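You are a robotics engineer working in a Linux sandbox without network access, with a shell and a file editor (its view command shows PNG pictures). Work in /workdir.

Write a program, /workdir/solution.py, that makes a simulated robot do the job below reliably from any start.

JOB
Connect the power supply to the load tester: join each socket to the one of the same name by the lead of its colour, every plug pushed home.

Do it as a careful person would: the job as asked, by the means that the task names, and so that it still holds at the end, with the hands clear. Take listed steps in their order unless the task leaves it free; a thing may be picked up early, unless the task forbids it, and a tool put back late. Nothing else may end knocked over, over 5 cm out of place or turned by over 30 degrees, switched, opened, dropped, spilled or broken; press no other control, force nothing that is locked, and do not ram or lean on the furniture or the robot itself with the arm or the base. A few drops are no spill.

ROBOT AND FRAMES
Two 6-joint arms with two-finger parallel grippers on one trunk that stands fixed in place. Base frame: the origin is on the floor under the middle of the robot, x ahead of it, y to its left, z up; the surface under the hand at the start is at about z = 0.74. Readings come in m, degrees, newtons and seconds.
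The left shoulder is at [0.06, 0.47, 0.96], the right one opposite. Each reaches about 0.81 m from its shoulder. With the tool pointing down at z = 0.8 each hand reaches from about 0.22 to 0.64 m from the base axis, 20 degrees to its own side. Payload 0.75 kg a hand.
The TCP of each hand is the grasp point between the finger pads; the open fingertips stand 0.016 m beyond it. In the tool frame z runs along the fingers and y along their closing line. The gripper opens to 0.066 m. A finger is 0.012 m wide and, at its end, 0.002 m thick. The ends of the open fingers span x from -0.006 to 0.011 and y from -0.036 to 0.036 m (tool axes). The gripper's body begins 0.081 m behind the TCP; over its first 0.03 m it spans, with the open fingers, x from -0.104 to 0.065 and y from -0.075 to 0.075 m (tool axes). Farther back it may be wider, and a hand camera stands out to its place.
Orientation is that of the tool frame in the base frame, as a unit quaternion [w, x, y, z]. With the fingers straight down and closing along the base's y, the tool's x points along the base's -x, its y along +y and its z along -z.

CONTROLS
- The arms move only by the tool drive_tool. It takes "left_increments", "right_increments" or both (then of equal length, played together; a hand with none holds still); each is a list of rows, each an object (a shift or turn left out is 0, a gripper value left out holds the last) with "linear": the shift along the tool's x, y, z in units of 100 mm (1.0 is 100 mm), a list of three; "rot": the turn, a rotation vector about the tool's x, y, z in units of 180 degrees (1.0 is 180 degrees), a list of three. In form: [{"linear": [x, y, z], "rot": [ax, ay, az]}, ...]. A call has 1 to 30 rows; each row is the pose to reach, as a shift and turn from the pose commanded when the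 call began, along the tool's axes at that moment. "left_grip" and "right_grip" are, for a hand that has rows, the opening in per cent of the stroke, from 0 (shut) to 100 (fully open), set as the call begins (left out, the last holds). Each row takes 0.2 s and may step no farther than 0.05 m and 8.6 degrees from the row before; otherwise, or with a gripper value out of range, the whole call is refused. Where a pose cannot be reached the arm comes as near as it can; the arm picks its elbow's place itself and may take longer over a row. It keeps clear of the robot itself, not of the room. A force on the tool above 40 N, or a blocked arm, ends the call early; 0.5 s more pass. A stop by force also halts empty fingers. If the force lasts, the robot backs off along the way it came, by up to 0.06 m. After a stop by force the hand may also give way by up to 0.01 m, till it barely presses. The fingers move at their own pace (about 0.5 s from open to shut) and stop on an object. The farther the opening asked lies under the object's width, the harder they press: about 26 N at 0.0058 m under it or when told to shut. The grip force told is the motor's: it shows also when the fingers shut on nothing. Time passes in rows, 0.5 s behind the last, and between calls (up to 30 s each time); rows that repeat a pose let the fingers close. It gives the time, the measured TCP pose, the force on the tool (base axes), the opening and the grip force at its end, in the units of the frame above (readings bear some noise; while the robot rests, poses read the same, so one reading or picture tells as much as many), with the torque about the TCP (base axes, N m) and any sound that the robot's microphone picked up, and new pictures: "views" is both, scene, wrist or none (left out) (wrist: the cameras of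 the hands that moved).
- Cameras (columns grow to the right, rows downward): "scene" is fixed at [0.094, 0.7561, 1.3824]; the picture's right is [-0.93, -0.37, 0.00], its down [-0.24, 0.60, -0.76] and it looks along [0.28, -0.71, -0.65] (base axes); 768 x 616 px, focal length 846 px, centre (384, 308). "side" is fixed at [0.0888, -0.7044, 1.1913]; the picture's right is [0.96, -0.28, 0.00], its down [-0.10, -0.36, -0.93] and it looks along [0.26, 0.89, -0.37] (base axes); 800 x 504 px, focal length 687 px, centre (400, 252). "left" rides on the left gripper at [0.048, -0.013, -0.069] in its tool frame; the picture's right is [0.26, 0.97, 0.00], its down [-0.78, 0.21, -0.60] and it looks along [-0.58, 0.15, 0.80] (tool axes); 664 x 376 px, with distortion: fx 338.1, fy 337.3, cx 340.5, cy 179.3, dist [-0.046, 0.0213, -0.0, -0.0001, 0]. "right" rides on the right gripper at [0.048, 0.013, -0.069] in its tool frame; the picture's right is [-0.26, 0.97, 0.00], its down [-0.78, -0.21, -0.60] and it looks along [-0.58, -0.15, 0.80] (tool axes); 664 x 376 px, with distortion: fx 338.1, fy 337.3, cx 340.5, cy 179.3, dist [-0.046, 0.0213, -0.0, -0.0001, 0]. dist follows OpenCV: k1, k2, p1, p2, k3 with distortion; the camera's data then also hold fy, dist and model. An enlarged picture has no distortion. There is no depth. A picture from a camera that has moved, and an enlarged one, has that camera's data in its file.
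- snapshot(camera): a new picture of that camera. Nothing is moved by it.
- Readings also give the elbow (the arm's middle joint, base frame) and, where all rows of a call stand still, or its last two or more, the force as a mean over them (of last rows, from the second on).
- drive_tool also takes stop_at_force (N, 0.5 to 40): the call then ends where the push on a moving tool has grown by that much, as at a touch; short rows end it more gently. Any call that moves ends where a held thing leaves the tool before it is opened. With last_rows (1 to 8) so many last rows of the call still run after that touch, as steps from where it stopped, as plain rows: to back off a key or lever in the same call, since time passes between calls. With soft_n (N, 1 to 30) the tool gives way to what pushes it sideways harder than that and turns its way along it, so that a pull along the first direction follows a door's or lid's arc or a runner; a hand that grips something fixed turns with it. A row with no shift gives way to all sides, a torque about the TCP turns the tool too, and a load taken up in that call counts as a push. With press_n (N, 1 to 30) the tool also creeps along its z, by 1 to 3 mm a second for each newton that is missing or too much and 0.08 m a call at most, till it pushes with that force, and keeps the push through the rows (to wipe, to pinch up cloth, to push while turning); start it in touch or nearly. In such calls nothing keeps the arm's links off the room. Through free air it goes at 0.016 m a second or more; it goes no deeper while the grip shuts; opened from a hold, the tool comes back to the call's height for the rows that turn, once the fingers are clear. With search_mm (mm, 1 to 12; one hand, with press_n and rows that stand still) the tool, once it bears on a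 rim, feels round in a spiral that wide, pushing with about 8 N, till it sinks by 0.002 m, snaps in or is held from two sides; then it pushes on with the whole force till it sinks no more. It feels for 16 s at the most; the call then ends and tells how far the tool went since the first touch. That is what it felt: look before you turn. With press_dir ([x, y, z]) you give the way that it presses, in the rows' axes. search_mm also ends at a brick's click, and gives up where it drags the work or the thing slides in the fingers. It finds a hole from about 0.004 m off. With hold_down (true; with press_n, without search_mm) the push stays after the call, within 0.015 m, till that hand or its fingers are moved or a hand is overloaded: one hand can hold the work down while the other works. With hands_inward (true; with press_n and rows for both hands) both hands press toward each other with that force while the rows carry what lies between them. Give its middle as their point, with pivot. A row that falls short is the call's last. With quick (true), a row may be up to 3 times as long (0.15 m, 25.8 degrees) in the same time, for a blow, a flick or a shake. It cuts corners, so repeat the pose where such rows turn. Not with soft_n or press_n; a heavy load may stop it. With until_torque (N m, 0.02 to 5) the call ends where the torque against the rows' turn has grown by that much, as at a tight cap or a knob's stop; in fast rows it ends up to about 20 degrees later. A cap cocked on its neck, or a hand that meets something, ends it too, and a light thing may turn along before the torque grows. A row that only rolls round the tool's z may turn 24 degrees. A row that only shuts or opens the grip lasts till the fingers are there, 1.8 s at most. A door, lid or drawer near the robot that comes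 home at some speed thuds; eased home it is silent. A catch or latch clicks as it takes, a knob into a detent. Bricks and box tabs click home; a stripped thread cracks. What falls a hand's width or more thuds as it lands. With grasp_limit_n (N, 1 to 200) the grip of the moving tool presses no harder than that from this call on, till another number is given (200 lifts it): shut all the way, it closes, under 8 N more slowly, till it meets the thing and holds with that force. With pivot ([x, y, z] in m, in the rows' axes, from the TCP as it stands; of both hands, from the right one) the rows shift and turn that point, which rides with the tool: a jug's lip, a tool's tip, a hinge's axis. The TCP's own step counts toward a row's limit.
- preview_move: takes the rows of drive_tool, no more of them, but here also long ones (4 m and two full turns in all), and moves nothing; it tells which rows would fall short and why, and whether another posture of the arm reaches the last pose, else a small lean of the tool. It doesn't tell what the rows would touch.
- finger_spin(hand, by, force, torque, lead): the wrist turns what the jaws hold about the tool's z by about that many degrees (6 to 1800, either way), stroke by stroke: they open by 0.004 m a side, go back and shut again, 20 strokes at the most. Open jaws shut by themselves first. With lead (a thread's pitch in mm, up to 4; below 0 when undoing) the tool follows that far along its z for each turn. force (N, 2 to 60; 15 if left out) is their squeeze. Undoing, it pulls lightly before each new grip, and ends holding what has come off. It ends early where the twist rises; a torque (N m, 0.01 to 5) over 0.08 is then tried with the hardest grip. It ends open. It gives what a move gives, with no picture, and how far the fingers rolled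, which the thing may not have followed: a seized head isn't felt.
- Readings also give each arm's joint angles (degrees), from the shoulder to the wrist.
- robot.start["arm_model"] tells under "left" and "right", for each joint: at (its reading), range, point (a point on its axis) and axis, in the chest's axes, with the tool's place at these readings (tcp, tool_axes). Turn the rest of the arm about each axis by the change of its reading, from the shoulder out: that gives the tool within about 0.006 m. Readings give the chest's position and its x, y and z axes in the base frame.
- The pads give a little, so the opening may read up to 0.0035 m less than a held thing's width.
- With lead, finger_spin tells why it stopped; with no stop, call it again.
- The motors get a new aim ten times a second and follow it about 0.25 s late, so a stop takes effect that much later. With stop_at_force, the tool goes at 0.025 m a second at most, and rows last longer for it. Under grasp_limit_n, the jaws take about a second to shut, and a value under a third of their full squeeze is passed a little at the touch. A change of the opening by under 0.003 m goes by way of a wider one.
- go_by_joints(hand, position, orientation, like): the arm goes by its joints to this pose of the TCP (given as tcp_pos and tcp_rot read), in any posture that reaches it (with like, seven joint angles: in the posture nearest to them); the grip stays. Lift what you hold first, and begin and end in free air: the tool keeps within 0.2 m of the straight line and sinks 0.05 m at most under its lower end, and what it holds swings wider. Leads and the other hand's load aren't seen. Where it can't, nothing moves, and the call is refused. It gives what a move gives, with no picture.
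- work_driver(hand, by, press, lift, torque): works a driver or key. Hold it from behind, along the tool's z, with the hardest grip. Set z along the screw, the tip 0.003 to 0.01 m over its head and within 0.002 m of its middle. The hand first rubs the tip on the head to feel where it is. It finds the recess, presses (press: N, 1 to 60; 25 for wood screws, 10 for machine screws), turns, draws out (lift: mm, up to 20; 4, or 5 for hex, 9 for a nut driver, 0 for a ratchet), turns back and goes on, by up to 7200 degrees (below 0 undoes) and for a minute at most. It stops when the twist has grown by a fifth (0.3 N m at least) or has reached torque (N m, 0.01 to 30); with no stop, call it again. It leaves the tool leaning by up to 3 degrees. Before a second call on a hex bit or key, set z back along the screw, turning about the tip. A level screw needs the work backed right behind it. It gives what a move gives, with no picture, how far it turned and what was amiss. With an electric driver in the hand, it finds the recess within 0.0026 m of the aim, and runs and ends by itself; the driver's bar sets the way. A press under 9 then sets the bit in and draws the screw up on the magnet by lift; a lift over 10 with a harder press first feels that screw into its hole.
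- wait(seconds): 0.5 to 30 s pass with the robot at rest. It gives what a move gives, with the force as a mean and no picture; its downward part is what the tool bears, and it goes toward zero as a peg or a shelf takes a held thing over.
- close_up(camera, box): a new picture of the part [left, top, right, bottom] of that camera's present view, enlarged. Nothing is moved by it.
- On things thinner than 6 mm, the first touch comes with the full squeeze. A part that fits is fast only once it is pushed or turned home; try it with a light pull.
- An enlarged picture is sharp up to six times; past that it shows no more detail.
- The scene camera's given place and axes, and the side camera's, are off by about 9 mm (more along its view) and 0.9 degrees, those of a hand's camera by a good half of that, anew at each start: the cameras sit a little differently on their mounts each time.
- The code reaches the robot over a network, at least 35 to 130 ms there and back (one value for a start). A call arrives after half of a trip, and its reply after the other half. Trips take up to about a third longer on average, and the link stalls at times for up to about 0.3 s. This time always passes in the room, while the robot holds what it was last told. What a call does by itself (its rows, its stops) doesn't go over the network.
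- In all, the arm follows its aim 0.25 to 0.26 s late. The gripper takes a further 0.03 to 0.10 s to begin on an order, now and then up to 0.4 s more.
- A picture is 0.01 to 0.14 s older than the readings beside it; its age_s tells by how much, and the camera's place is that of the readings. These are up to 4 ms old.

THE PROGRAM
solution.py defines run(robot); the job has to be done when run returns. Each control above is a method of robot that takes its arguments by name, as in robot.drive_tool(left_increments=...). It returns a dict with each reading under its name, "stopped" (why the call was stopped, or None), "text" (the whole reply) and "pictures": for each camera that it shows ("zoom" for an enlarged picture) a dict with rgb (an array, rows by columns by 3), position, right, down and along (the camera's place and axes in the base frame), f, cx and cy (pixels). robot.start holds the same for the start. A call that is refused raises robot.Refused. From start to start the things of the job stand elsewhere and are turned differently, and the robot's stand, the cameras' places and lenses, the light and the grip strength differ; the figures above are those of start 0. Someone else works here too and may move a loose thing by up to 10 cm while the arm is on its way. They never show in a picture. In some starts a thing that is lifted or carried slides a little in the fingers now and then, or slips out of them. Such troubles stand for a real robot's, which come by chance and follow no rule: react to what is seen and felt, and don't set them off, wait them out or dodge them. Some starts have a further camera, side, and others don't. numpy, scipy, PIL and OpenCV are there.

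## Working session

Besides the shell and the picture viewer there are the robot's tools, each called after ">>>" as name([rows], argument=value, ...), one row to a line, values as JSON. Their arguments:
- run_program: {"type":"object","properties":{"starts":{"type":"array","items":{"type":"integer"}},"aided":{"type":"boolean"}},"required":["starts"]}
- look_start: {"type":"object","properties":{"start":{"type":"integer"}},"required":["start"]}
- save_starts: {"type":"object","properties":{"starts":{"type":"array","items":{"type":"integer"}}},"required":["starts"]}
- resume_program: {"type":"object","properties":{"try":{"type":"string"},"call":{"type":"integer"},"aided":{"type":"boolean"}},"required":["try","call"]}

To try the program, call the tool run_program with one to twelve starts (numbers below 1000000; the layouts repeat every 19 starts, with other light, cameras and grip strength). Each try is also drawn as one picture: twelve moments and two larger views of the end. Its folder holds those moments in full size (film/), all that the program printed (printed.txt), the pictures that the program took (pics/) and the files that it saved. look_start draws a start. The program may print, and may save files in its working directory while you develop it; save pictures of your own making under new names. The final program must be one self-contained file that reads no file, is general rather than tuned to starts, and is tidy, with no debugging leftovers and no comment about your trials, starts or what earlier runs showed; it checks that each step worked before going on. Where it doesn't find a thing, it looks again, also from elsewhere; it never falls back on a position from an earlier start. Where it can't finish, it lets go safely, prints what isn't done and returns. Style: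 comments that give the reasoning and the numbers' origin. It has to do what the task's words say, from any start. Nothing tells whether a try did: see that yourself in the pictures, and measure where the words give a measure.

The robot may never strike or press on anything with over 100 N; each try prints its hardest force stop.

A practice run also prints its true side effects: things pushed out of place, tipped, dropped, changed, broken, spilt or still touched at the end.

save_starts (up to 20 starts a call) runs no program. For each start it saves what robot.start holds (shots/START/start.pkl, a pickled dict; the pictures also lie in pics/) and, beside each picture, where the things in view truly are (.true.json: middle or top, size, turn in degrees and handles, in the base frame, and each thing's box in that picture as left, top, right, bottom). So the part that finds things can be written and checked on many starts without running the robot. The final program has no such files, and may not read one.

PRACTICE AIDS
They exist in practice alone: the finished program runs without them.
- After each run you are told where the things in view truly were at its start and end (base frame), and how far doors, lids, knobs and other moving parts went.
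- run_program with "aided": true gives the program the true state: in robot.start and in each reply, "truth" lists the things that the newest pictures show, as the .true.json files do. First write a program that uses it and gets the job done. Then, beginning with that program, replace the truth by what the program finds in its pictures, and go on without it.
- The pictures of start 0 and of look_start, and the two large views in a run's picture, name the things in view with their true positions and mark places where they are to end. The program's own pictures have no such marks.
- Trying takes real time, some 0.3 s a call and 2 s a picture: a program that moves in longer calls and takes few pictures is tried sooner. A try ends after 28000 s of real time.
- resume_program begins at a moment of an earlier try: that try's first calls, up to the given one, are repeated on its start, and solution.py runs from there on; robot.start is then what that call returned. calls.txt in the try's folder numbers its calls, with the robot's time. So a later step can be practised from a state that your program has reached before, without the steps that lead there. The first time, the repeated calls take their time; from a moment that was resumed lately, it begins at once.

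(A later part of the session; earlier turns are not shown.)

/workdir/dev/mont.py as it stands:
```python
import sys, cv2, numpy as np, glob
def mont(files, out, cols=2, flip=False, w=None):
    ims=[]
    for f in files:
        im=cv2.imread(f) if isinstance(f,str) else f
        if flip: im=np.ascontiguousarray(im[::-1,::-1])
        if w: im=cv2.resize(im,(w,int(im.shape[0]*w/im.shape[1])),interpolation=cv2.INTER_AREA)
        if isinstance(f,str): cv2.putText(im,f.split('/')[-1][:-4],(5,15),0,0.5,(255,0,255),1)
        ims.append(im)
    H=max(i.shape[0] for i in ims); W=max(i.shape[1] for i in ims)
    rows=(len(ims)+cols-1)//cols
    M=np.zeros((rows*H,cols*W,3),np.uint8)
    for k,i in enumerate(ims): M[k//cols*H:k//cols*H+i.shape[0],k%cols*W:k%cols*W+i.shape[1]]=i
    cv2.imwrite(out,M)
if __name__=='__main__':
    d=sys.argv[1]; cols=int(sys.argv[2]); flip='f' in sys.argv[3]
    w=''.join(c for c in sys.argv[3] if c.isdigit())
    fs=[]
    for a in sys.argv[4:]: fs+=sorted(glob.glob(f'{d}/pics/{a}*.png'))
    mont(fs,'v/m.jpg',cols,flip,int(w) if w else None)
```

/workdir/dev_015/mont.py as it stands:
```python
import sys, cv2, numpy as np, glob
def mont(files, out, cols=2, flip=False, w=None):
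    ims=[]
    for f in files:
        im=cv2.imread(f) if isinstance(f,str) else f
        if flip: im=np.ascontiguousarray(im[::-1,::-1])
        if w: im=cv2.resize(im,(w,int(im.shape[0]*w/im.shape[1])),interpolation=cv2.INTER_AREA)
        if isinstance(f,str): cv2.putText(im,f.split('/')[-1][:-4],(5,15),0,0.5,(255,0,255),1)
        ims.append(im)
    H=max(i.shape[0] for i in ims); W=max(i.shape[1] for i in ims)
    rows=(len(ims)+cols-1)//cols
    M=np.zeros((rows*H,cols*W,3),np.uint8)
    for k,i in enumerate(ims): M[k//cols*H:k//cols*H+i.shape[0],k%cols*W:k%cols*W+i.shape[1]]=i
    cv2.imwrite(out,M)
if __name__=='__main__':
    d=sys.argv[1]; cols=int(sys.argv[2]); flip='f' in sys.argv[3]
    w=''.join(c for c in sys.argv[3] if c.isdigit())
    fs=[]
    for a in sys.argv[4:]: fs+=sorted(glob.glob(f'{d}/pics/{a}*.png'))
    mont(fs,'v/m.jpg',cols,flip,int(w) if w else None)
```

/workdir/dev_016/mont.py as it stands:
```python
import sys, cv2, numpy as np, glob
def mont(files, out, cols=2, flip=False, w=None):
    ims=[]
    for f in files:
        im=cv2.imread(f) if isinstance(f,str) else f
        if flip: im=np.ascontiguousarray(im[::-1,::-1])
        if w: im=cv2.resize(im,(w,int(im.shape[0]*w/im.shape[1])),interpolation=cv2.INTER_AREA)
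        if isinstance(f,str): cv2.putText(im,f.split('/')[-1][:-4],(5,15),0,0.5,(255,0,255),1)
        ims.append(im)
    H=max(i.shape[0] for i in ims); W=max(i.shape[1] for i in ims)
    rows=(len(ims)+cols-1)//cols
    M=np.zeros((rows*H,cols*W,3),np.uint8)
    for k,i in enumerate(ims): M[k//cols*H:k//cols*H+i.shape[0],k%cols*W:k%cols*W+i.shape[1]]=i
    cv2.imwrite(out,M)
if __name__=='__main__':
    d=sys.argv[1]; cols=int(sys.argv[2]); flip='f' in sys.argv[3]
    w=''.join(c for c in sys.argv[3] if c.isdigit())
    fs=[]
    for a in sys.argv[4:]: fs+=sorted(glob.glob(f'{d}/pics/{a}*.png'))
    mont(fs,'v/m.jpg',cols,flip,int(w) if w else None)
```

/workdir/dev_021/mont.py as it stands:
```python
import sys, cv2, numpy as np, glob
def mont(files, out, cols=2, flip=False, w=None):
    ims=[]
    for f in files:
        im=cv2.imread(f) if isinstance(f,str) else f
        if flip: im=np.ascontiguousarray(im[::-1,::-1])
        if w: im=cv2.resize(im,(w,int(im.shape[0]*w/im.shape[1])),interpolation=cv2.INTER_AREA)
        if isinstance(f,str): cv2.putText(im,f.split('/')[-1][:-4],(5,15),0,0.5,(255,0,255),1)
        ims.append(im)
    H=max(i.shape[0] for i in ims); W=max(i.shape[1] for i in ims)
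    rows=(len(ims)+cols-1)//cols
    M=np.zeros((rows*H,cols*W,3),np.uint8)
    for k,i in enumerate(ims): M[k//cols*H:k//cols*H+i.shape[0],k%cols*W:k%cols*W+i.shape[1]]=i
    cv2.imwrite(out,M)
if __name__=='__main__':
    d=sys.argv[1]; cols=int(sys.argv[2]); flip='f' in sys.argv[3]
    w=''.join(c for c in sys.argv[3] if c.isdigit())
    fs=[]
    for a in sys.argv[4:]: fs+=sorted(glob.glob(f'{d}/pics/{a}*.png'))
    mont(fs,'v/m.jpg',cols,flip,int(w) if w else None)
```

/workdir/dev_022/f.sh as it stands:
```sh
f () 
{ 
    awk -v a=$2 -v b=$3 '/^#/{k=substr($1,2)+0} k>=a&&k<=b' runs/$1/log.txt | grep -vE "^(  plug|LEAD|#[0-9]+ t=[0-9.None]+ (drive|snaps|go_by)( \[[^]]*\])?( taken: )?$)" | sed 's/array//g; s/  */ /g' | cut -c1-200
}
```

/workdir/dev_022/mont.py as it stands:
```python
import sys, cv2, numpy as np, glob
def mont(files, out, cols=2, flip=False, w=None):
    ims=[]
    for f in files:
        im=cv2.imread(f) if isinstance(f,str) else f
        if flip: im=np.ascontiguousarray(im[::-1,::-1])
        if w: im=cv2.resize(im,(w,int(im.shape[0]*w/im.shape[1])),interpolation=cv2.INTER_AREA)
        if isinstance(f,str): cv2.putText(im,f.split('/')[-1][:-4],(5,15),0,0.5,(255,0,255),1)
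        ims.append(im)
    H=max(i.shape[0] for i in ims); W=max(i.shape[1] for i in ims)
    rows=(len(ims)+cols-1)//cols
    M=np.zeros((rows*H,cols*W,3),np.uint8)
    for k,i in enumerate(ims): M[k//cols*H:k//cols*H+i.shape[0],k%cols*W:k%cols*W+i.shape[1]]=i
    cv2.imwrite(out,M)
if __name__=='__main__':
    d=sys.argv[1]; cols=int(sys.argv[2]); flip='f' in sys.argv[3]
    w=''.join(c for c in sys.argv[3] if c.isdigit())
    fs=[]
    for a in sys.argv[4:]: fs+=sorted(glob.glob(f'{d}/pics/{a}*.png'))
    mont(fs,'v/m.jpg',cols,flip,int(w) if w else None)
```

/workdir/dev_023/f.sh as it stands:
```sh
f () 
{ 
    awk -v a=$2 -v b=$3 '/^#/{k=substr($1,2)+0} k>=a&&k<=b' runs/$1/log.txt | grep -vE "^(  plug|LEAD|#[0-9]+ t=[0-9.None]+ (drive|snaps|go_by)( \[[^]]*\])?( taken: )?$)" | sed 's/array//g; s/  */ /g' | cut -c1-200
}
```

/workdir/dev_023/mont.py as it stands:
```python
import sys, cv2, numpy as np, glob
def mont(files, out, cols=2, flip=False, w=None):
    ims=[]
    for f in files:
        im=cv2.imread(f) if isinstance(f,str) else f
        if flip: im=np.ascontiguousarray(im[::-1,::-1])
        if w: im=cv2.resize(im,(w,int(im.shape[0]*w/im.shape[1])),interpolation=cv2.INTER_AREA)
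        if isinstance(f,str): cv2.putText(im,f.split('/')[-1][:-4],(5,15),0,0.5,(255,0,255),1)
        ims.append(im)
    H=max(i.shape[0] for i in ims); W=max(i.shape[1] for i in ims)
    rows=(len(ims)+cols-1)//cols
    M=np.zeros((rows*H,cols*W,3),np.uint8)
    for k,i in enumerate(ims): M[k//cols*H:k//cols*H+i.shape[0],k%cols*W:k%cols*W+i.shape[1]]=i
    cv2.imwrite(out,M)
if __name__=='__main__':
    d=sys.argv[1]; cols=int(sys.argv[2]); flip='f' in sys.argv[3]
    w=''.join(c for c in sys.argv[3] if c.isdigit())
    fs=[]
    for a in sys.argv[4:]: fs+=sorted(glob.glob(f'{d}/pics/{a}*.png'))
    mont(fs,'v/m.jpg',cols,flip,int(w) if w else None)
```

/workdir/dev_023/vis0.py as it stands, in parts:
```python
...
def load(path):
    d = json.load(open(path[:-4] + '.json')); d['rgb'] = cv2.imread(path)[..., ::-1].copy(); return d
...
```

>>> run_program(starts=[1005,1013,1010,1020,1026,1031], aided=true)

```text
start 1005: the program ran to its end; ended at 1005 s after 375 calls; force stops 0; side effects: none; picture: runs/030_start1005/film.png
truly, at the start (base frame, m): orange test lead middle [0.228, -0.103, 0.744]; orange block plug middle [0.218, 0.118, 0.746], turned -3.0 degrees; orange block plug middle [0.24, -0.323, 0.746], turned 178.0 degrees; blue test lead middle [0.277, -0.05, 0.745]; blue block plug middle [0.296, 0.166, 0.746], turned 5.0 degrees; blue block plug middle [0.201, -0.255, 0.747], turned 153.0 degrees; red test lead middle [0.334, -0.11, 0.744]; red block plug middle [0.317, 0.11, 0.746], turned 6.0 degrees; red block plug middle [0.363, -0.329, 0.746], turned -167.0 degrees; yellow test lead middle [0.378, -0.02, 0.744]; yellow block plug middle [0.384, 0.201, 0.746], turned -3.0 degrees; yellow block plug middle [0.386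, -0.241, 0.746], turned -176.0 degrees; green test lead middle [0.436, -0.089, 0.744]; green block plug middle [0.411, 0.131, 0.746], turned 6.0 degrees; green block plug middle [0.46, -0.308, 0.746], turned -174.0 degrees; one key cap middle [0.5, 0.388, 0.754], turned -90.0 degrees
truly, at the end (base frame, m): orange test lead middle [0.328, -0.039, 0.751]; orange block plug middle [0.308, 0.173, 0.746], turned -8.0 degrees; orange block plug middle [0.435, -0.221, 0.748], turned -133.0 degrees; blue test lead middle [0.361, -0.047, 0.754]; blue block plug middle [0.457, 0.089, 0.766], turned -90.0 degrees; blue block plug middle [0.453, -0.181, 0.769], turned -88.0 degrees; red test lead middle [0.379, -0.117, 0.755]; red block plug middle [0.457, 0.043, 0.766], turned -90.0 degrees; red block plug middle [0.457, -0.277, 0.768], turned -90.0 degrees; yellow test lead middle [0.274, -0.111, 0.744]; yellow block plug middle [0.274, 0.11, 0.746], turned 0.0 degrees; yellow block plug middle [0.272, -0.332, 0.746], turned 180.0 degrees; green test lead middle [0.368, -0.079, 0.769]; green block plug middle [0.457, 0.065, 0.802], turned -89.0 degrees; green block plug middle [0.457, -0.226, 0.768], turned -92.0 degrees; one key cap middle [0.5, 0.388, 0.754], turned -90.0 degrees
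Setback: the right hand has no proper hold on the orange lead.
Setback: something holds the right hand back.
Setback: right hand out of reach, approached as far as the arm can.
Setback: right hand out of reach, approached as far as the arm can.
Setback: right hand out of reach, approached as far as the arm can.
Setback: right hand out of reach, approached as far as the arm can.
Setback: right hand out of reach, approached as far as the arm can.
Setback: right hand out of reach, approached as far as the arm can.
Setback: right hand out of reach, approached as far as the arm can.
Setback: right hand out of reach, approached as far as the arm can.
Setback: right hand out of reach, approached as far as the arm can.
Setback: right hand out of reach, approached as far as the arm can.
Setback: right hand out of reach, approached as far as the arm can.
Setback: right hand out of reach, approached as far as the arm can.
Setback: right hand out of reach, approached as far as the arm can.
Setback: right hand out of reach, approached as far as the arm can.
Setback: right hand out of reach, approached as far as the arm can.
Setback: right hand out of reach, approached as far as the arm can.
Setback: right hand out of reach, approached as far as the arm can.
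Setback: right hand out of reach, approached as far as the arm can.
Setback: right hand out of reach, approached as far as the arm can.
Setback: right hand out of reach, approached as far as the arm can.
Setback: right hand out of reach, approached as far as the arm can.
Setback: right hand out of reach, approached as far as the arm can.
Setback: right hand out of reach, approached as far as the arm can.
Setback: right hand out of reach, approached as far as the arm can.
Setback: right hand out of reach, approached as far as the arm can.
Setback: right hand out of reach, approached as far as the arm can.
Not seen to be home: orange at the supply, orange at the tester, yellow at the supply, yellow at the tester
r>@21 b>@38 y>@55 g>@73 g>@91 r@110 b@150 g@188 o>@228 o@244 DROPo1/2.2 !258 o>@270 o>@291 o@311 !319 y>@325 o@348 !349 !350 !351 !352 !353 !354 !355 !356 !357 !358 !359 !360 !361 !362 !363 !364 !365 !366 !367 !368 !369 !370 !371 !372 !373 !374 t 1004.9

start 1013: the program ran to its end; ended at 2162 s after 794 calls; force stops 0; side effects: none; picture: runs/030_start1013/film.png
truly, at the start (base frame, m): orange test lead middle [0.236, -0.06, 0.744]; orange block plug middle [0.247, 0.16, 0.746], turned -3.0 degrees; orange block plug middle [0.224, -0.281, 0.746], turned 177.0 degrees; blue test lead middle [0.266, -0.124, 0.744]; blue block plug middle [0.278, 0.097, 0.746], turned -3.0 degrees; blue block plug middle [0.254, -0.344, 0.746], turned 177.0 degrees; red test lead middle [0.452, 0.039, 0.744]; red block plug middle [0.434, 0.258, 0.746], turned 13.0 degrees; red block plug middle [0.439, -0.181, 0.746], turned 176.0 degrees; yellow test lead middle [0.36, -0.101, 0.744]; yellow block plug middle [0.367, 0.12, 0.746], turned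 -2.0 degrees; yellow block plug middle [0.353, -0.322, 0.746], turned 178.0 degrees; green test lead middle [0.414, -0.114, 0.744]; green block plug middle [0.389, 0.105, 0.746], turned 13.0 degrees; green block plug middle [0.419, -0.335, 0.746], turned -179.0 degrees; one key cap middle [0.5, 0.388, 0.754], turned -90.0 degrees
truly, at the end (base frame, m): orange test lead middle [0.365, 0.013, 0.765]; orange block plug middle [0.457, 0.141, 0.766], turned -90.0 degrees; orange block plug middle [0.457, -0.077, 0.768], turned -90.0 degrees; blue test lead middle [0.364, -0.038, 0.759]; blue block plug middle [0.457, 0.089, 0.766], turned -89.0 degrees; blue block plug middle [0.457, -0.181, 0.768], turned -90.0 degrees; red test lead middle [0.378, -0.118, 0.754]; red block plug middle [0.457, 0.043, 0.766], turned -89.0 degrees; red block plug middle [0.457, -0.277, 0.768], turned -90.0 degrees; yellow test lead middle [0.355, -0.012, 0.776]; yellow block plug middle [0.457, 0.109, 0.802], turned -90.0 degrees; yellow block plug middle [0.457, -0.133, 0.768], turned -90.0 degrees; green test lead middle [0.367, -0.072, 0.77]; green block plug middle [0.457, 0.064, 0.801], turned -88.0 degrees; green block plug middle [0.456, -0.225, 0.768], turned -97.0 degrees; one key cap middle [0.5, 0.388, 0.754], turned -90.0 degrees
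Setback: stopped in row 8 (left hand): the held thing left the tool; the commanded pose is now the measured one.
Setback: right hand out of reach, approached as far as the arm can.
Setback: something holds the right hand back.
Setback: the right hand has no proper hold on the orange lead.
Setback: something holds the right hand back.
Setback: the orange lead is not where it was.
Setback: something holds the right hand back.
Setback: the right hand has no proper hold on the blue lead.
All ten plugs are home.
y>@21 g>@37 r>@57 r@73 b@109 g@145 !157 g@171 o@210 !215 o@221 !226 o>@230 o@247 DROPo1/2.2 !258 y>@272 o>@288 o>@307 o@328 !336 o@340 !342 o>@348 o>@367 o>@385 o>@406 o>@426 o>@448 o>@468 o>@486 o>@507 o>@527 o>@548 o@568 !573 o>@577 o@597 b+@644 DROPb1/1.2 !657 g+@662 b+>@695 b+@712 y@737 t 2161.6

start 1010: the program ran to its end; ended at 1398 s after 525 calls; force stops 0; side effects: none; picture: runs/030_start1010/film.png
truly, at the start (base frame, m): orange test lead middle [0.222, -0.028, 0.744]; orange block plug middle [0.231, 0.193, 0.746], turned -3.0 degrees; orange block plug middle [0.215, -0.249, 0.746], turned 175.0 degrees; blue test lead middle [0.258, 0.063, 0.746]; blue block plug middle [0.31, 0.277, 0.746], turned -9.0 degrees; blue block plug middle [0.19, -0.147, 0.747], turned 161.0 degrees; red test lead middle [0.397, 0.137, 0.744]; red block plug middle [0.465, 0.347, 0.746], turned -16.0 degrees; red block plug middle [0.333, -0.074, 0.746], turned 167.0 degrees; yellow test lead middle [0.408, 0.035, 0.746]; yellow block plug middle [0.334, 0.243, 0.747], turned 24.0 degrees; yellow block plug middle [0.452, -0.18, 0.746], turned -174.0 degrees; green test lead middle [0.374, -0.026, 0.744]; green block plug middle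 [0.443, 0.182, 0.746], turned -24.0 degrees; green block plug middle [0.34, -0.243, 0.746], turned 176.0 degrees
truly, at the end (base frame, m): orange test lead middle [0.351, 0.132, 0.755]; orange block plug middle [0.457, 0.241, 0.766], turned -90.0 degrees; orange block plug middle [0.457, 0.023, 0.768], turned -90.0 degrees; blue test lead middle [0.371, 0.044, 0.755]; blue block plug middle [0.457, 0.189, 0.766], turned -88.0 degrees; blue block plug middle [0.457, -0.081, 0.768], turned -90.0 degrees; red test lead middle [0.376, -0.013, 0.753]; red block plug middle [0.456, 0.143, 0.766], turned -88.0 degrees; red block plug middle [0.457, -0.176, 0.768], turned -92.0 degrees; yellow test lead middle [0.357, 0.087, 0.77]; yellow block plug middle [0.457, 0.209, 0.802], turned -90.0 degrees; yellow block plug middle [0.457, -0.033, 0.768], turned -90.0 degrees; green test lead middle [0.369, 0.023, 0.765]; green block plug middle [0.457, 0.165, 0.802], turned -89.0 degrees; green block plug middle [0.456, -0.126, 0.769], turned -93.0 degrees; plus key cap middle [0.542, 0.53, 0.754], turned -90.0 degrees
Setback: the right hand has no proper hold on the orange lead.
Setback: the right hand has no proper hold on the yellow lead.
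Setback: the yellow lead is not where it was.
Setback: something holds the right hand back.
All ten plugs are home.
b>@20 y>@38 r>@56 g>@72 b@91 r@129 g@166 o>@205 o@221 DROPo1/2.1 !231 o@241 y@280 DROPy1/2.2 !294 y>@306 y>@324 y@343 !347 y>@351 y@369 b+>@417 y+@438 !447 y+>@451 y+@470 b+@500 t 1398.1

start 1020: the program ran to its end; ended at 1222 s after 470 calls; force stops 0; side effects: none; picture: runs/030_start1020/film.png
truly, at the start (base frame, m): orange test lead middle [0.247, -0.085, 0.744]; orange block plug middle [0.258, 0.135, 0.746], turned -3.0 degrees; orange block plug middle [0.236, -0.306, 0.746], turned 177.0 degrees; blue test lead middle [0.408, 0.025, 0.747]; blue block plug middle [0.371, 0.243, 0.746], turned 8.0 degrees; blue block plug middle [0.454, -0.191, 0.747], turned -167.0 degrees; red test lead middle [0.346, -0.059, 0.744]; red block plug middle [0.336, 0.162, 0.746], turned 4.0 degrees; red block plug middle [0.363, -0.279, 0.746], turned -174.0 degrees; yellow test lead middle [0.428, 0.066, 0.744]; yellow block plug middle [0.476, 0.282, 0.746], turned -10.0 degrees; yellow block plug middle [0.375, -0.148, 0.746], turned 167.0 degrees; green test lead middle [0.419, -0.05, 0.746]; green block plug middle [0.367, 0.162, 0.747], turned 111.0 degrees; green block plug middle [0.425, -0.27, 0.747], turned -92.0 degrees
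truly, at the end (base frame, m): orange test lead middle [0.362, 0.06, 0.767]; orange block plug middle [0.456, 0.191, 0.766], turned -88.0 degrees; orange block plug middle [0.457, -0.027, 0.768], turned -90.0 degrees; blue test lead middle [0.374, -0.001, 0.76]; blue block plug middle [0.457, 0.138, 0.766], turned -88.0 degrees; blue block plug middle [0.457, -0.132, 0.768], turned -86.0 degrees; red test lead middle [0.378, -0.061, 0.753]; red block plug middle [0.456, 0.092, 0.766], turned -86.0 degrees; red block plug middle [0.457, -0.227, 0.768], turned -91.0 degrees; yellow test lead middle [0.356, 0.037, 0.776]; yellow block plug middle [0.457, 0.159, 0.802], turned -90.0 degrees; yellow block plug middle [0.457, -0.083, 0.768], turned -90.0 degrees; green test lead middle [0.368, -0.026, 0.768]; green block plug middle [0.457, 0.115, 0.802], turned 171.0 degrees; green block plug middle [0.455, -0.176, 0.768], turned 168.0 degrees; one key cap middle [0.5, 0.438, 0.754], turned -90.0 degrees
Setback: the right hand has no proper hold on the orange lead.
Setback: the orange plug has slid in the fingers.
Setback: the right hand has no proper hold on the blue lead.
All ten plugs are home.
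g>@19 b>@40 g>@59 y>@80 b>@103 b@122 r@159 g@198 o>@236 o@252 DROPo1/2.2 !264 o>@276 o@295 !309 b+@323 DROPb1/1.1 !337 b+@342 o>@367 o@385 y@428 t 1222.1

start 1026: the program ran to its end; ended at 1066 s after 398 calls; force stops 0; side effects: none; picture: runs/030_start1026/film.png
truly, at the start (base frame, m): orange test lead middle [0.228, 0.101, 0.744]; orange block plug middle [0.236, 0.322, 0.746], turned -2.0 degrees; orange block plug middle [0.22, -0.12, 0.746], turned 178.0 degrees; blue test lead middle [0.322, 0.131, 0.744]; blue block plug middle [0.37, 0.347, 0.746], turned -13.0 degrees; blue block plug middle [0.274, -0.084, 0.746], turned 167.0 degrees; red test lead middle [0.341, 0.032, 0.746]; red block plug middle [0.312, 0.251, 0.747], turned 11.0 degrees; red block plug middle [0.354, -0.188, 0.746], turned -178.0 degrees; yellow test lead middle [0.451, 0.016, 0.744]; yellow block plug middle [0.458, 0.237, 0.746], turned -1.0 degrees; yellow block plug middle [0.432, -0.204, 0.746], turned 172.0 degrees; green test lead middle [0.44, 0.098, 0.746]; green block plug middle [0.43, 0.319, 0.746], turned 0.0 degrees; green block plug middle [0.458, -0.122, 0.747], turned -175.0 degrees; five key cap middle [0.542, 0.538, 0.754], turned -90.0 degrees
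truly, at the end (base frame, m): orange test lead middle [0.351, 0.182, 0.761]; orange block plug middle [0.457, 0.291, 0.766], turned -90.0 degrees; orange block plug middle [0.457, 0.073, 0.769], turned -90.0 degrees; blue test lead middle [0.362, 0.104, 0.754]; blue block plug middle [0.457, 0.239, 0.766], turned -90.0 degrees; blue block plug middle [0.457, -0.031, 0.768], turned -90.0 degrees; red test lead middle [0.378, 0.032, 0.755]; red block plug middle [0.457, 0.193, 0.766], turned -89.0 degrees; red block plug middle [0.457, -0.127, 0.768], turned -90.0 degrees; yellow test lead middle [0.356, 0.139, 0.775]; yellow block plug middle [0.457, 0.259, 0.802], turned -90.0 degrees; yellow block plug middle [0.457, 0.017, 0.768], turned -90.0 degrees; green test lead middle [0.369, 0.07, 0.769]; green block plug middle [0.457, 0.215, 0.802], turned -90.0 degrees; green block plug middle [0.457, -0.077, 0.768], turned -91.0 degrees; slash key cap middle [0.5, 0.58, 0.754], turned -90.0 degrees
Setback: right hand out of reach, approached as far as the arm can.
Setback: the left hand has no proper hold on the orange lead.
Setback: the right hand has no proper hold on the yellow lead.
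All ten plugs are home.
r>@20 b>@37 g>@54 g>@74 y>@92 r@112 b@152 g@190 o>@229 !231 o>@237 o@253 o+@284 DROPo1/1.1 !295 o+@300 y@337 DROPy1/2.1 !349 y@359 t 1066.2

start 1031: the program ran to its end; ended at 1081 s after 436 calls; force stops 0; side effects: none; picture: runs/030_start1031/film.png
truly, at the start (base frame, m): orange test lead middle [0.229, 0.082, 0.744]; orange block plug middle [0.232, 0.303, 0.746], turned -1.0 degrees; orange block plug middle [0.226, -0.138, 0.746], turned 179.0 degrees; blue test lead middle [0.3, 0.12, 0.744]; blue block plug middle [0.318, 0.34, 0.746], turned -4.0 degrees; blue block plug middle [0.275, -0.1, 0.746], turned 171.0 degrees; red test lead middle [0.309, -0.015, 0.744]; red block plug middle [0.333, 0.205, 0.746], turned -7.0 degrees; red block plug middle [0.278, -0.233, 0.746], turned 169.0 degrees; yellow test lead middle [0.379, 0.108, 0.744]; yellow block plug middle [0.406, 0.328, 0.746], turned -7.0 degrees; yellow block plug middle [0.352, -0.111, 0.746], turned 173.0 degrees; green test lead middle [0.425, 0.031, 0.744]; green block plug middle [0.436, 0.252, 0.746], turned -3.0 degrees; green block plug middle [0.413, -0.19, 0.746], turned 177.0 degrees
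truly, at the end (base frame, m): orange test lead middle [0.351, 0.132, 0.755]; orange block plug middle [0.457, 0.241, 0.767], turned -90.0 degrees; orange block plug middle [0.457, 0.023, 0.768], turned -90.0 degrees; blue test lead middle [0.362, 0.055, 0.754]; blue block plug middle [0.457, 0.189, 0.766], turned -90.0 degrees; blue block plug middle [0.457, -0.081, 0.768], turned -90.0 degrees; red test lead middle [0.375, -0.015, 0.764]; red block plug middle [0.457, 0.142, 0.766], turned -88.0 degrees; red block plug middle [0.457, -0.177, 0.768], turned -90.0 degrees; yellow test lead middle [0.357, 0.09, 0.768]; yellow block plug middle [0.457, 0.209, 0.802], turned -90.0 degrees; yellow block plug middle [0.457, -0.033, 0.768], turned -90.0 degrees; green test lead middle [0.372, 0.016, 0.772]; green block plug middle [0.457, 0.165, 0.802], turned -89.0 degrees; green block plug middle [0.457, -0.127, 0.768], turned -90.0 degrees; one key cap middle [0.5, 0.488, 0.754], turned -90.0 degrees
Setback: the right hand has no proper hold on the red lead.
Setback: the right hand has no proper hold on the green lead.
Setback: stopped in row 7 (right hand): the held thing left the tool; the commanded pose is now the measured one.
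All ten plugs are home.
b>@20 r>@40 o>@58 g>@75 b@93 o@131 y@171 r@214 DROPr1/2.1 !226 r@236 g@272 DROPg1/2.2 !287 g>@301 g@321 r+@393 !403 r+@410 t 1080.9
```

```bash
cd /workdir; source dev/f.sh; f 030_start1005 343 353; echo; f 030_start1013 208 227; echo; f 030_start1026 227 233; cat dev/p4.py | sed -n 1,290p
```

```text
PLAN o 0.84 o y None
TAKE left 0.25 plug [2. 0. 2.] (24, 0, 0) right 0.33 plug [2. 0. 2.] (35, 0, 0)
#349 t=984.2 drive ['right', 'left'] right hand out of reach, approached as far as the arm can: row 19 (row 19: the arm would meet the other arm; short by 0.004 m and 1.0 degrees)
SETBACK right hand out of reach, approached as far as the arm can
#350 t=985.1 drive right hand out of reach, approached as far as the arm can: row 1 (row 1: the arm would meet the other arm; short by 0.024 m and 1.0 degrees)
SETBACK right hand out of reach, approached as far as the arm can
#351 t=985.9 drive right hand out of reach, approached as far as the arm can: row 1 (row 1: the arm would meet the other arm; short by 0.024 m and 1.0 degrees)
SETBACK right hand out of reach, approached as far as the arm can
#352 t=986.7 drive right hand out of reach, approached as far as the arm can: row 1 (row 1: the arm would meet the other arm; short by 0.023 m and 1.0 degrees)
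SETBACK right hand out of reach, approached as far as the arm can
#353 t=987.5 drive right hand out of reach, approached as far as the arm can: row 1 (row 1: the arm would meet the other arm; short by 0.022 m and 1.0 degrees)
SETBACK right hand out of reach, approached as far as the arm can

PLAN o 0.43 o y None
TAKE left 0.18 plug [2. 0. 2.] (18, 6, 0) right 0.00 plug [2. 0. 2.] (24, 0, 0)
refit left 2 [-0.2 1.5 -0.3 1.4 -1.5 0.1]
refit right 1 [ 0.1 3.5 -8. 20.4 8.6 2.3]
refit left 2 [-0.4 -0. 0.6 -0. 0.2 0. ]
refit right 2 [-1. 0.5 -0.1 -0.4 -0.5 -0.5]
#215 t=564.2 drive right hand out of reach, approached as far as the arm can: row 1 (row 1: the arm would meet the robot's body; short by 0.013 m and 1.0 degrees)
SETBACK right hand out of reach, approached as far as the arm can
PLAN o 0.91 o y None
TAKE left 0.39 plug [2. 0. 2.] (18, 6, 0) right 0.26 plug [2. 0. 2.] (18, 0, 0)
refit left 2 [-0.2 1.7 -0.1 1.1 -1.5 0.1]
refit right 2 [-0.2 2.6 -6.5 19.7 8.5 2. ]
refit left 2 [-0.2 -0. 0.8 0. 0.2 0.2]
refit right 1 [-1.1 0.5 0.1 -0.3 -0.5 -0.2]
SETBACK something holds the right hand back

PLAN o> 2.05 o> o y [271. 319.9]
TAKE left 0.36 cable [36. 0. 6.5] (6, 18, 0) right 0.16 plug [2. 0. 2.] (12, -6, 0)
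refit cable left 21 7.0 [0. 0.7 0. 0. 0. 1.2]
refit right 2 [-0.4 -0.1 -5.3 15.8 7.6 2.2]
#231 t=653.4 drive ['right', 'left'] right hand out of reach, approached as far as the arm can: row 3 (row 3: the arm would meet the robot's body; short by 0.004 m and 2.0 degrees)
SETBACK right hand out of reach, approached as far as the arm can


# ---------------------------------------------------------------- the arms

STROKE = 66 * MM
TIP = np.array([3.3, 0, 16]) * MM  # the middle between the fingertips, in the tool frame
# Each joint's torque over the angle by which it trails its command, in N m per radian. The
# waist is so soft that a push commanded straight ahead would mostly go sideways.
STIFFNESS = np.array([75, 450, 400, 55, 115, 10])
# The edge of the robot's own deck, as near as its check against itself lets a hand come.
DECK_X, DECK_Z = 0.177, 0.838
OVER = 0.105  # a height that clears the supply, the tallest thing here, by 2 cm


def read_pose(reply, hand):
    w, *xyz = reply[hand + '_tcp_rot']
    return pose(reply[hand + '_tcp_pos'], Rotation.from_quat([*xyz, w]).as_matrix())


class Arm:
    """Where one hand truly is, and what to command to bring it somewhere.

    The joints read some degrees off and the camera sits some millimetres off; `errors` and
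    `mount` hold what the pictures have told of that. A joint also rests short of its command:
    by `sag`, and by `slack` against the way it last went. Both are learnt from each move."""

    def __init__(self, hand, start):
        self.hand = hand
        self.chain = Chain(start['arm_model'][hand], np.array(start['chest position']))
        self.errors = np.zeros(12)  # six joint offsets, and a step at the flange
        self.cast = colour_cast(start['pictures'][hand]['rgb'])
        self.told = inverse(read_pose(start, hand)) @ View(start['pictures'][hand], self.cast).read
        self.mount, self.pictures = self.told, 1
        # First guesses: the task's centimetre of droop, most of it in the shoulder, which carries the most.
        self.sag = np.array([0, 1.0, 0.4, 0, 0, 0]) * DEG
        self.slack = np.array([0.2, 0.75, 0.45, 0.2, 0.2, 0.15]) * DEG
        self.doubt = np.tile(np.diag([0.3 * DEG, 0.15 * DEG]) ** 2, (6, 1, 1))
        self.way = np.zeros(6)
        self.berth = 0.0  # by how much more than usual its commands keep off the deck
        self.hold = None  # the Hold that it has on a lead
        self.note(start)
        self.lose_command()

    def note(self, reply):
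        self.read = read_pose(reply, self.hand)
        q = self.chain.joints(self.read)
        self.q = np.array(reply[self.hand + '_joint angles'])[self.chain.real] * DEG if q is None else q
        self.opening = reply[self.hand + '_width']
        self.force = np.array(reply.get(self.hand + '_mean force', reply[self.hand + '_force']))  # dev

    def lose_command(self):
        """The robot has changed the command by itself: take it to be where the arm rests."""
        self.command, self.known = self.chain.forward(self.q - self.sag), False
        self.doubt[:, 0, 0] += self.slack ** 2

    def tool_at(self, q):
        return stepped(self.chain.forward(q + self.errors[:6]), self.errors[6:])

    @property
    def tool(self):
        return self.tool_at(self.q)

    def joints_for(self, T):
        q = self.chain.joints(T @ inverse(stepped(np.eye(4), self.errors[6:])))
        return None if q is None else q - self.errors[:6]

    def margin(self, T, last_too=True):
        q = self.joints_for(T)
        return -1.0 if q is None else self.chain.margin(q * (1, 1, 1, 1, 1, last_too))

    def nearest(self, T):
        """The pose itself or, if it lies too far out, the first in reach on the way to the shoulder."""
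        inward = unit((self.chain.shoulder - T[:3, 3]) * (1, 1, 0))
        poses = (shifted(T, far * inward) for far in np.arange(0, 0.08, 2 * MM))
        return next((near for near in poses if self.margin(near, False) > -0.5 * DEG), T)

    def raised(self, T):
        """The pose high enough for the hand to pass over the boxes and the leads."""
        lowest = place(T, hand_points(STROKE))[:, 2].min()
        return self.nearest(shifted(T, max(TABLE + OVER - lowest, 0) * UP))

    def off_deck(self, T):
        """A command moved ahead or up, whichever is less, so that the robot won't cut it short."""
        X = place(T, hand_points(round(self.opening, 3)))
        deep = (DECK_X, DECK_Z) - X[:, ::2] + self.berth
        ahead, up = deep[(deep > 0).all(1)].max(0, initial=0)
        return shifted(T, (ahead, 0, 0) if ahead < up else (0, 0, up))

    def commands(self, poses, pushes=None):
        """The commands that lead the tool through these poses, each just beyond the slack,
        and that make the fingertips push with these forces. No joint is sent against its end."""
        last, commands = self.q, []
        for T, push in zip(poses, np.zeros((len(poses), 3)) if pushes is None else pushes):
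            q = self.joints_for(T)
            if q is None:
                raise Setback(f'the {self.hand} arm cannot reach')
            q = np.clip(last + wrap(q - last), *(self.chain.limits + (2.5 * DEG, -2.5 * DEG)).T)
            # A joint that hardly moves stays on the side of the slack where it is.
            self.way = np.clip(self.way + (q - last) / (0.03 * DEG), -1, 1)
            axes, points = self.chain.hinges(q)
            strain = np.cross(axes, place(T, TIP) - points) @ push / STIFFNESS
            commands.append(self.off_deck(self.chain.forward(q - self.sag + self.way * self.slack + strain)))
            last = q
        return commands

    def learn(self, before):
        """A Kalman step for each joint's sag and slack. Rest places scatter by about 0.15
        degrees, more after a long move, and the sag changes with the posture."""
        asked = self.chain.joints(self.command)
        if asked is None:
            return
        # A surprise of more than 0.6 degrees rather means that something is in the way.
        surprise = np.clip(self.q - asked - self.sag + self.way * self.slack, -0.6 * DEG, 0.6 * DEG)
        for j, moved in enumerate(np.abs(self.q - before)):
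            doubt = self.doubt[j] + np.diag([0.04 * DEG + 0.01 * moved, 0.02 * DEG]) ** 2
            h = np.array([1, -self.way[j]])
            gain = doubt @ h / (h @ doubt @ h + ((0.1 if j < 3 else 0.3) * DEG + 0.01 * moved) ** 2)
            self.sag[j] += gain[0] * surprise[j]
            self.slack[j] = np.clip(self.slack[j] + gain[1] * surprise[j], 0, 2 * DEG)
            self.doubt[j] = doubt - np.outer(gain, h @ doubt)

    def view(self, picture):
        """A picture of this hand's camera, with the joint angles at which it was taken."""
        view = View(picture, self.cast)
        self.pictures += 1
        self.told = between(self.told, inverse(self.read) @ view.read, 1 / self.pictures)
        q = self.chain.joints(view.read @ inverse(self.told))
        view.arm, view.q, view.opening = self, self.q if q is None else q, self.opening
        view.screens = view.fingers(1.0)
        return view

    def camera(self, view):
        return self.tool_at(view.q) @ self.mount

    def levers(self, q, T):
        """How the pose T, as seen from the hand, steps with each of the arm's errors."""
        axes, points = self.chain.hinges(q + self.errors[:6])
        joints = carried(T) @ np.c_[np.cross(points, axes), axes].T
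        return -np.c_[joints, carried(inverse(self.tool_at(q)) @ T)]


class Setback(Exception):
    """A step didn't work out; the job goes on from a fresh look."""


def subdivided(starts, routes, pace, turning):
    """Each arm's route in equally many rows of at most `pace` mm and `turning` degrees."""
    routes = {arm: np.reshape(route, (-1, 4, 4)) for arm, route in routes.items()}
    rows = {arm: [starts[arm]] for arm in routes}
    for leg in range(max(map(len, routes.values()))):
        ends = {arm: (rows[arm][-1], route[min(leg, len(route) - 1)]) for arm, route in routes.items()}
        steps = [step_to(*pair) for pair in ends.values()]
        count = 1 + int(max(max(norm(s[:3]) / MM / pace, norm(s[3:]) / DEG / turning) for s in steps))
        for arm, pair in ends.items():
            rows[arm] += [between(*pair, k / count) for k in range(1, count + 1)]
    return {arm: poses[1:] for arm, poses in rows.items()}


class Rig:
    """Moves the arms through true poses."""

    def __init__(self, robot):
        self.robot = robot
        self.arms = [Arm(hand, robot.start) for hand in HANDS]
        self.reply = robot.start
        self.heard = set()  # a latch snaps as it takes, and pops when it is pulled out

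    def note(self, reply):
        self.reply = reply
        self.heard |= {sound for sound in ('snap', 'pop') if sound in str(reply.get('heard'))}
        for arm in self.arms:
            arm.note(reply)

    def sync(self, arm):
        """Rows count from the commanded pose, which a move by the joints sets outright."""
        if arm.known:
            return
        x, y, z, w = Rotation.from_matrix(arm.command[:3, :3]).as_quat()
        position = arm.command[:3, 3].tolist()
        with contextlib.suppress(self.robot.Refused):
            self.note(self.robot.go_by_joints(hand=arm.hand, position=position, orientation=[w, x, y, z]))
            arm.known = not self.reply['stopped']

    def send(self, commands, openings=None, look=()):
        """Send commanded poses, 30 rows a call, within the limits of 50 mm and 8.6 degrees a row."""
        commands = subdivided({arm: arm.command for arm in commands}, commands, 48, 8.3)
        total = len(next(iter(commands.values())))
        for first in range(0, total, 30):
            order = {'views': 'wrist' if len(look) == len(commands) and first + 30 >= total else 'none'}
            for arm, poses in commands.items():
                steps = [step_to(arm.command, T) for T in poses[first:first + 30]]
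                order[arm.hand + '_increments'] = [
                    {'linear': (s[:3] * 10).tolist(), 'rot': (s[3:] / np.pi).tolist()} for s in steps]
                if openings and arm in openings:
                    order[arm.hand + '_grip'] = float(np.clip(100 * openings[arm] / STROKE, 0, 100))
            try:
                self.note(self.robot.drive_tool(**order))
            except self.robot.Refused as refusal:
                raise Setback(f'a move was refused: {refusal}')
            # Rows that fall short leave the command elsewhere too, as a stop does.
            short = [key for key, value in self.reply.items() if isinstance(value, str) and value.startswith('row ')]
            if self.reply['stopped'] or short:
                for arm in self.arms:
                    arm.lose_command()
                    arm.berth += 4 * MM * any(arm.hand in key and 'body' in self.reply[key] for key in short)
                raise Setback(self.reply['stopped'] or short[0])
            for arm, poses in commands.items():
                arm.command = poses[first:first + 30][-1]

    def drive(self, routes, pace=30, pause=0, openings=None, look=(), touching=False):
        """Take the arms together to a pose each, or through lists of poses, by `pace` mm a row, and
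        stay for `pause` rows. Gives new Views from the arms in `look`. `touching` says that something
        may hold an arm back, so that nothing is to be learnt from where it rests."""
        before = {arm: arm.q for arm in routes}
        rows = subdivided({arm: arm.tool for arm in routes}, routes, pace, min(7, pace / 2))
        rows = {arm: [arm.nearest(T) for T in poses + poses[-1:] * pause] for arm, poses in rows.items()}
        self.send({arm: arm.commands(poses) for arm, poses in rows.items()}, openings, look)
        if not touching:
            for arm in routes:
                arm.learn(before[arm])
        return self.views(look)

    def travel(self, goals, openings=None, look=()):
        """Take empty hands up, across and down. Across they go evenly in their joints, which
        keeps them in reach and turns each wrist the way round that is open to it."""
        ups = {arm: arm.raised(arm.tool) for arm in goals}
        low = {arm: T for arm, T in ups.items() if T[2, 3] > arm.tool[2, 3] + 0.01}
        if low:
            self.drive(low, pace=25)
        for arm in goals:
            self.sync(arm)
        ends = {arm: (arm.q, arm.joints_for(arm.raised(T))) for arm, T in goals.items()}
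        if any(q is None for _, q in ends.values()):
            raise Setback('a place is out of reach')
        count = 1 + int(max(np.abs(last - first).max() for first, last in ends.values()) / (4.5 * DEG))
        routes = {arm: [arm.raised(arm.tool_at(q)) for q in np.linspace(*ends[arm], count + 1)[1:]] + [T]
                  for arm, T in goals.items()}
        return self.drive(routes, 36, 1, openings, look)

    def views(self, arms):
        pictures = self.reply.get('pictures') or {}
        return {arm: arm.view(pictures.get(arm.hand) or self.robot.snapshot(camera=arm.hand)['pictures'][arm.hand])
                for arm in arms}

    def rest(self, arms, rows=1, openings=None, look=()):
        """Hold the commands, to work the fingers or to take pictures of a still scene."""
        self.send({arm: [arm.command] * rows for arm in arms}, openings, look)
        return self.views(look)

    def settle(self, goals, tolerance):
        """Correct, twice at most, till the fingertips are within `tolerance` mm of their goals."""
        for _ in range(2):
            off = {arm: T for arm, T in goals.items() if norm(place(arm.tool, TIP) - place(T, TIP)) > tolerance * MM}
            if off:
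                self.drive(off, pace=6, pause=1)
        for arm, T in goals.items():
            step = step_to(T, arm.tool)
            # Friction alone leaves half of this at the most.
            if norm(step[:3]) > 9 * MM or norm(step[3:]) > 6 * DEG:
                raise Setback(f'something holds the {arm.hand} hand back')


# ---------------------------------------------------------------- the bench

# Play in the gears scatters each joint by about this much between pictures.
PLAY = np.array([0.04, 0.04, 0.04, 0.1, 0.1, 0.1]) * DEG


class Bench:
    """The boxes' poses and the arms' errors, adjusted together to all sightings of the panels."""

    def __init__(self, arms):
        self.arms, self.panels = arms, {box: Panel(box) for box in BOXES}
        self.boxes, self.sightings = {}, []
        self.plugged = set()  # (colour, end) of each plug that is home

    def fit_fingers(self, arm, views):
        """The camera's true place on the hand, from the outlines of the open fingers."""
        prior, spread = inverse(arm.told), spread_of(6, 0.4)  # the task's figures for a hand's camera
        for view in views:
            view.screens = []
        # The picture that shows the fingers best leads the way for the others.
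        fits = [fit_edges(view, Fingers(view.opening), prior, prior, spread, (12, 8, 5, 3, 1.5, 0.7)) for view in views]
        best = max(fits, key=lambda fit: fit.found).T
        fits = [fit_edges(view, Fingers(view.opening), best, prior, spread, (1.5, 0.7)) for view in views]
        fits = [fit for fit in fits if fit.share > 0.4]
        stiffness = np.linalg.inv(spread)
        pull = stiffness @ step_to(prior, best) + sum(f.pull + f.information @ step_to(f.T, best) for f in fits)
        arm.mount = inverse(stepped(best, -np.linalg.solve(stiffness + sum(f.information for f in fits), pull)))
        for view in views:
```

```bash
cd /workdir; export OMP_NUM_THREADS=1 OPENBLAS_NUM_THREADS=1; python3 - <<'E'
import pickle,numpy as np
np.set_printoptions(precision=3,suppress=True)
C=pickle.load(open('runs/030_start1005/calls.pkl','rb'))
for k in (347,348,349,350,351):
    n,kw,r=C[k]
    print(k,n,{a:(len(b) if isinstance(b,list) else b) for a,b in kw.items()})
    for h in ('left','right'): print('   ',h,r[h+'_tcp_pos'],r[h+'_tcp_rot'],r[h+'_joint angles'],r[h+'_elbow'])
print(C[350][1]); print(C[350][2]['text'][:900])
E
ls runs/030_start1005/film; python3 - <<'E'
import sys; sys.path.insert(0,'/workdir/dev')
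from mont import mont
import glob
d='/workdir/runs/030_start1005/'
mont(sorted(glob.glob(d+'chart_*.jpg'))[-6:],'/workdir/v/m.jpg',2)
E
```

```text
347 drive_tool {'views': 'none', 'left_increments': 13, 'right_increments': 13, 'right_grip': 100.0}
    left [0.2834, 0.2667, 0.9412] [0.015, 0.0, 1.0, -0.014] [42.3, -7.3, 0.0, 121.8, 0.1, 63.2, 42.2] [0.0759, 0.4554, 1.2629]
    right [0.432, -0.1981, 0.8822] [-0.116, 0.022, 0.992, 0.038] [31.5, 32.1, 0.0, 78.8, 11.1, 78.4, 30.9] [0.2387, -0.3614, 1.1849]
348 snapshot {'camera': 'right'}
00_0s.png
01_27s.png
02_90s.png
03_117s.png
04_186s.png
05_266s.png
06_318s.png
07_405s.png
08_523s.png
09_654s.png
10_825s.png
11_1005s.pngTraceback (most recent call last):
  File "<stdin>", line 7, in <module>
KeyError: 'left_tcp_pos'
```

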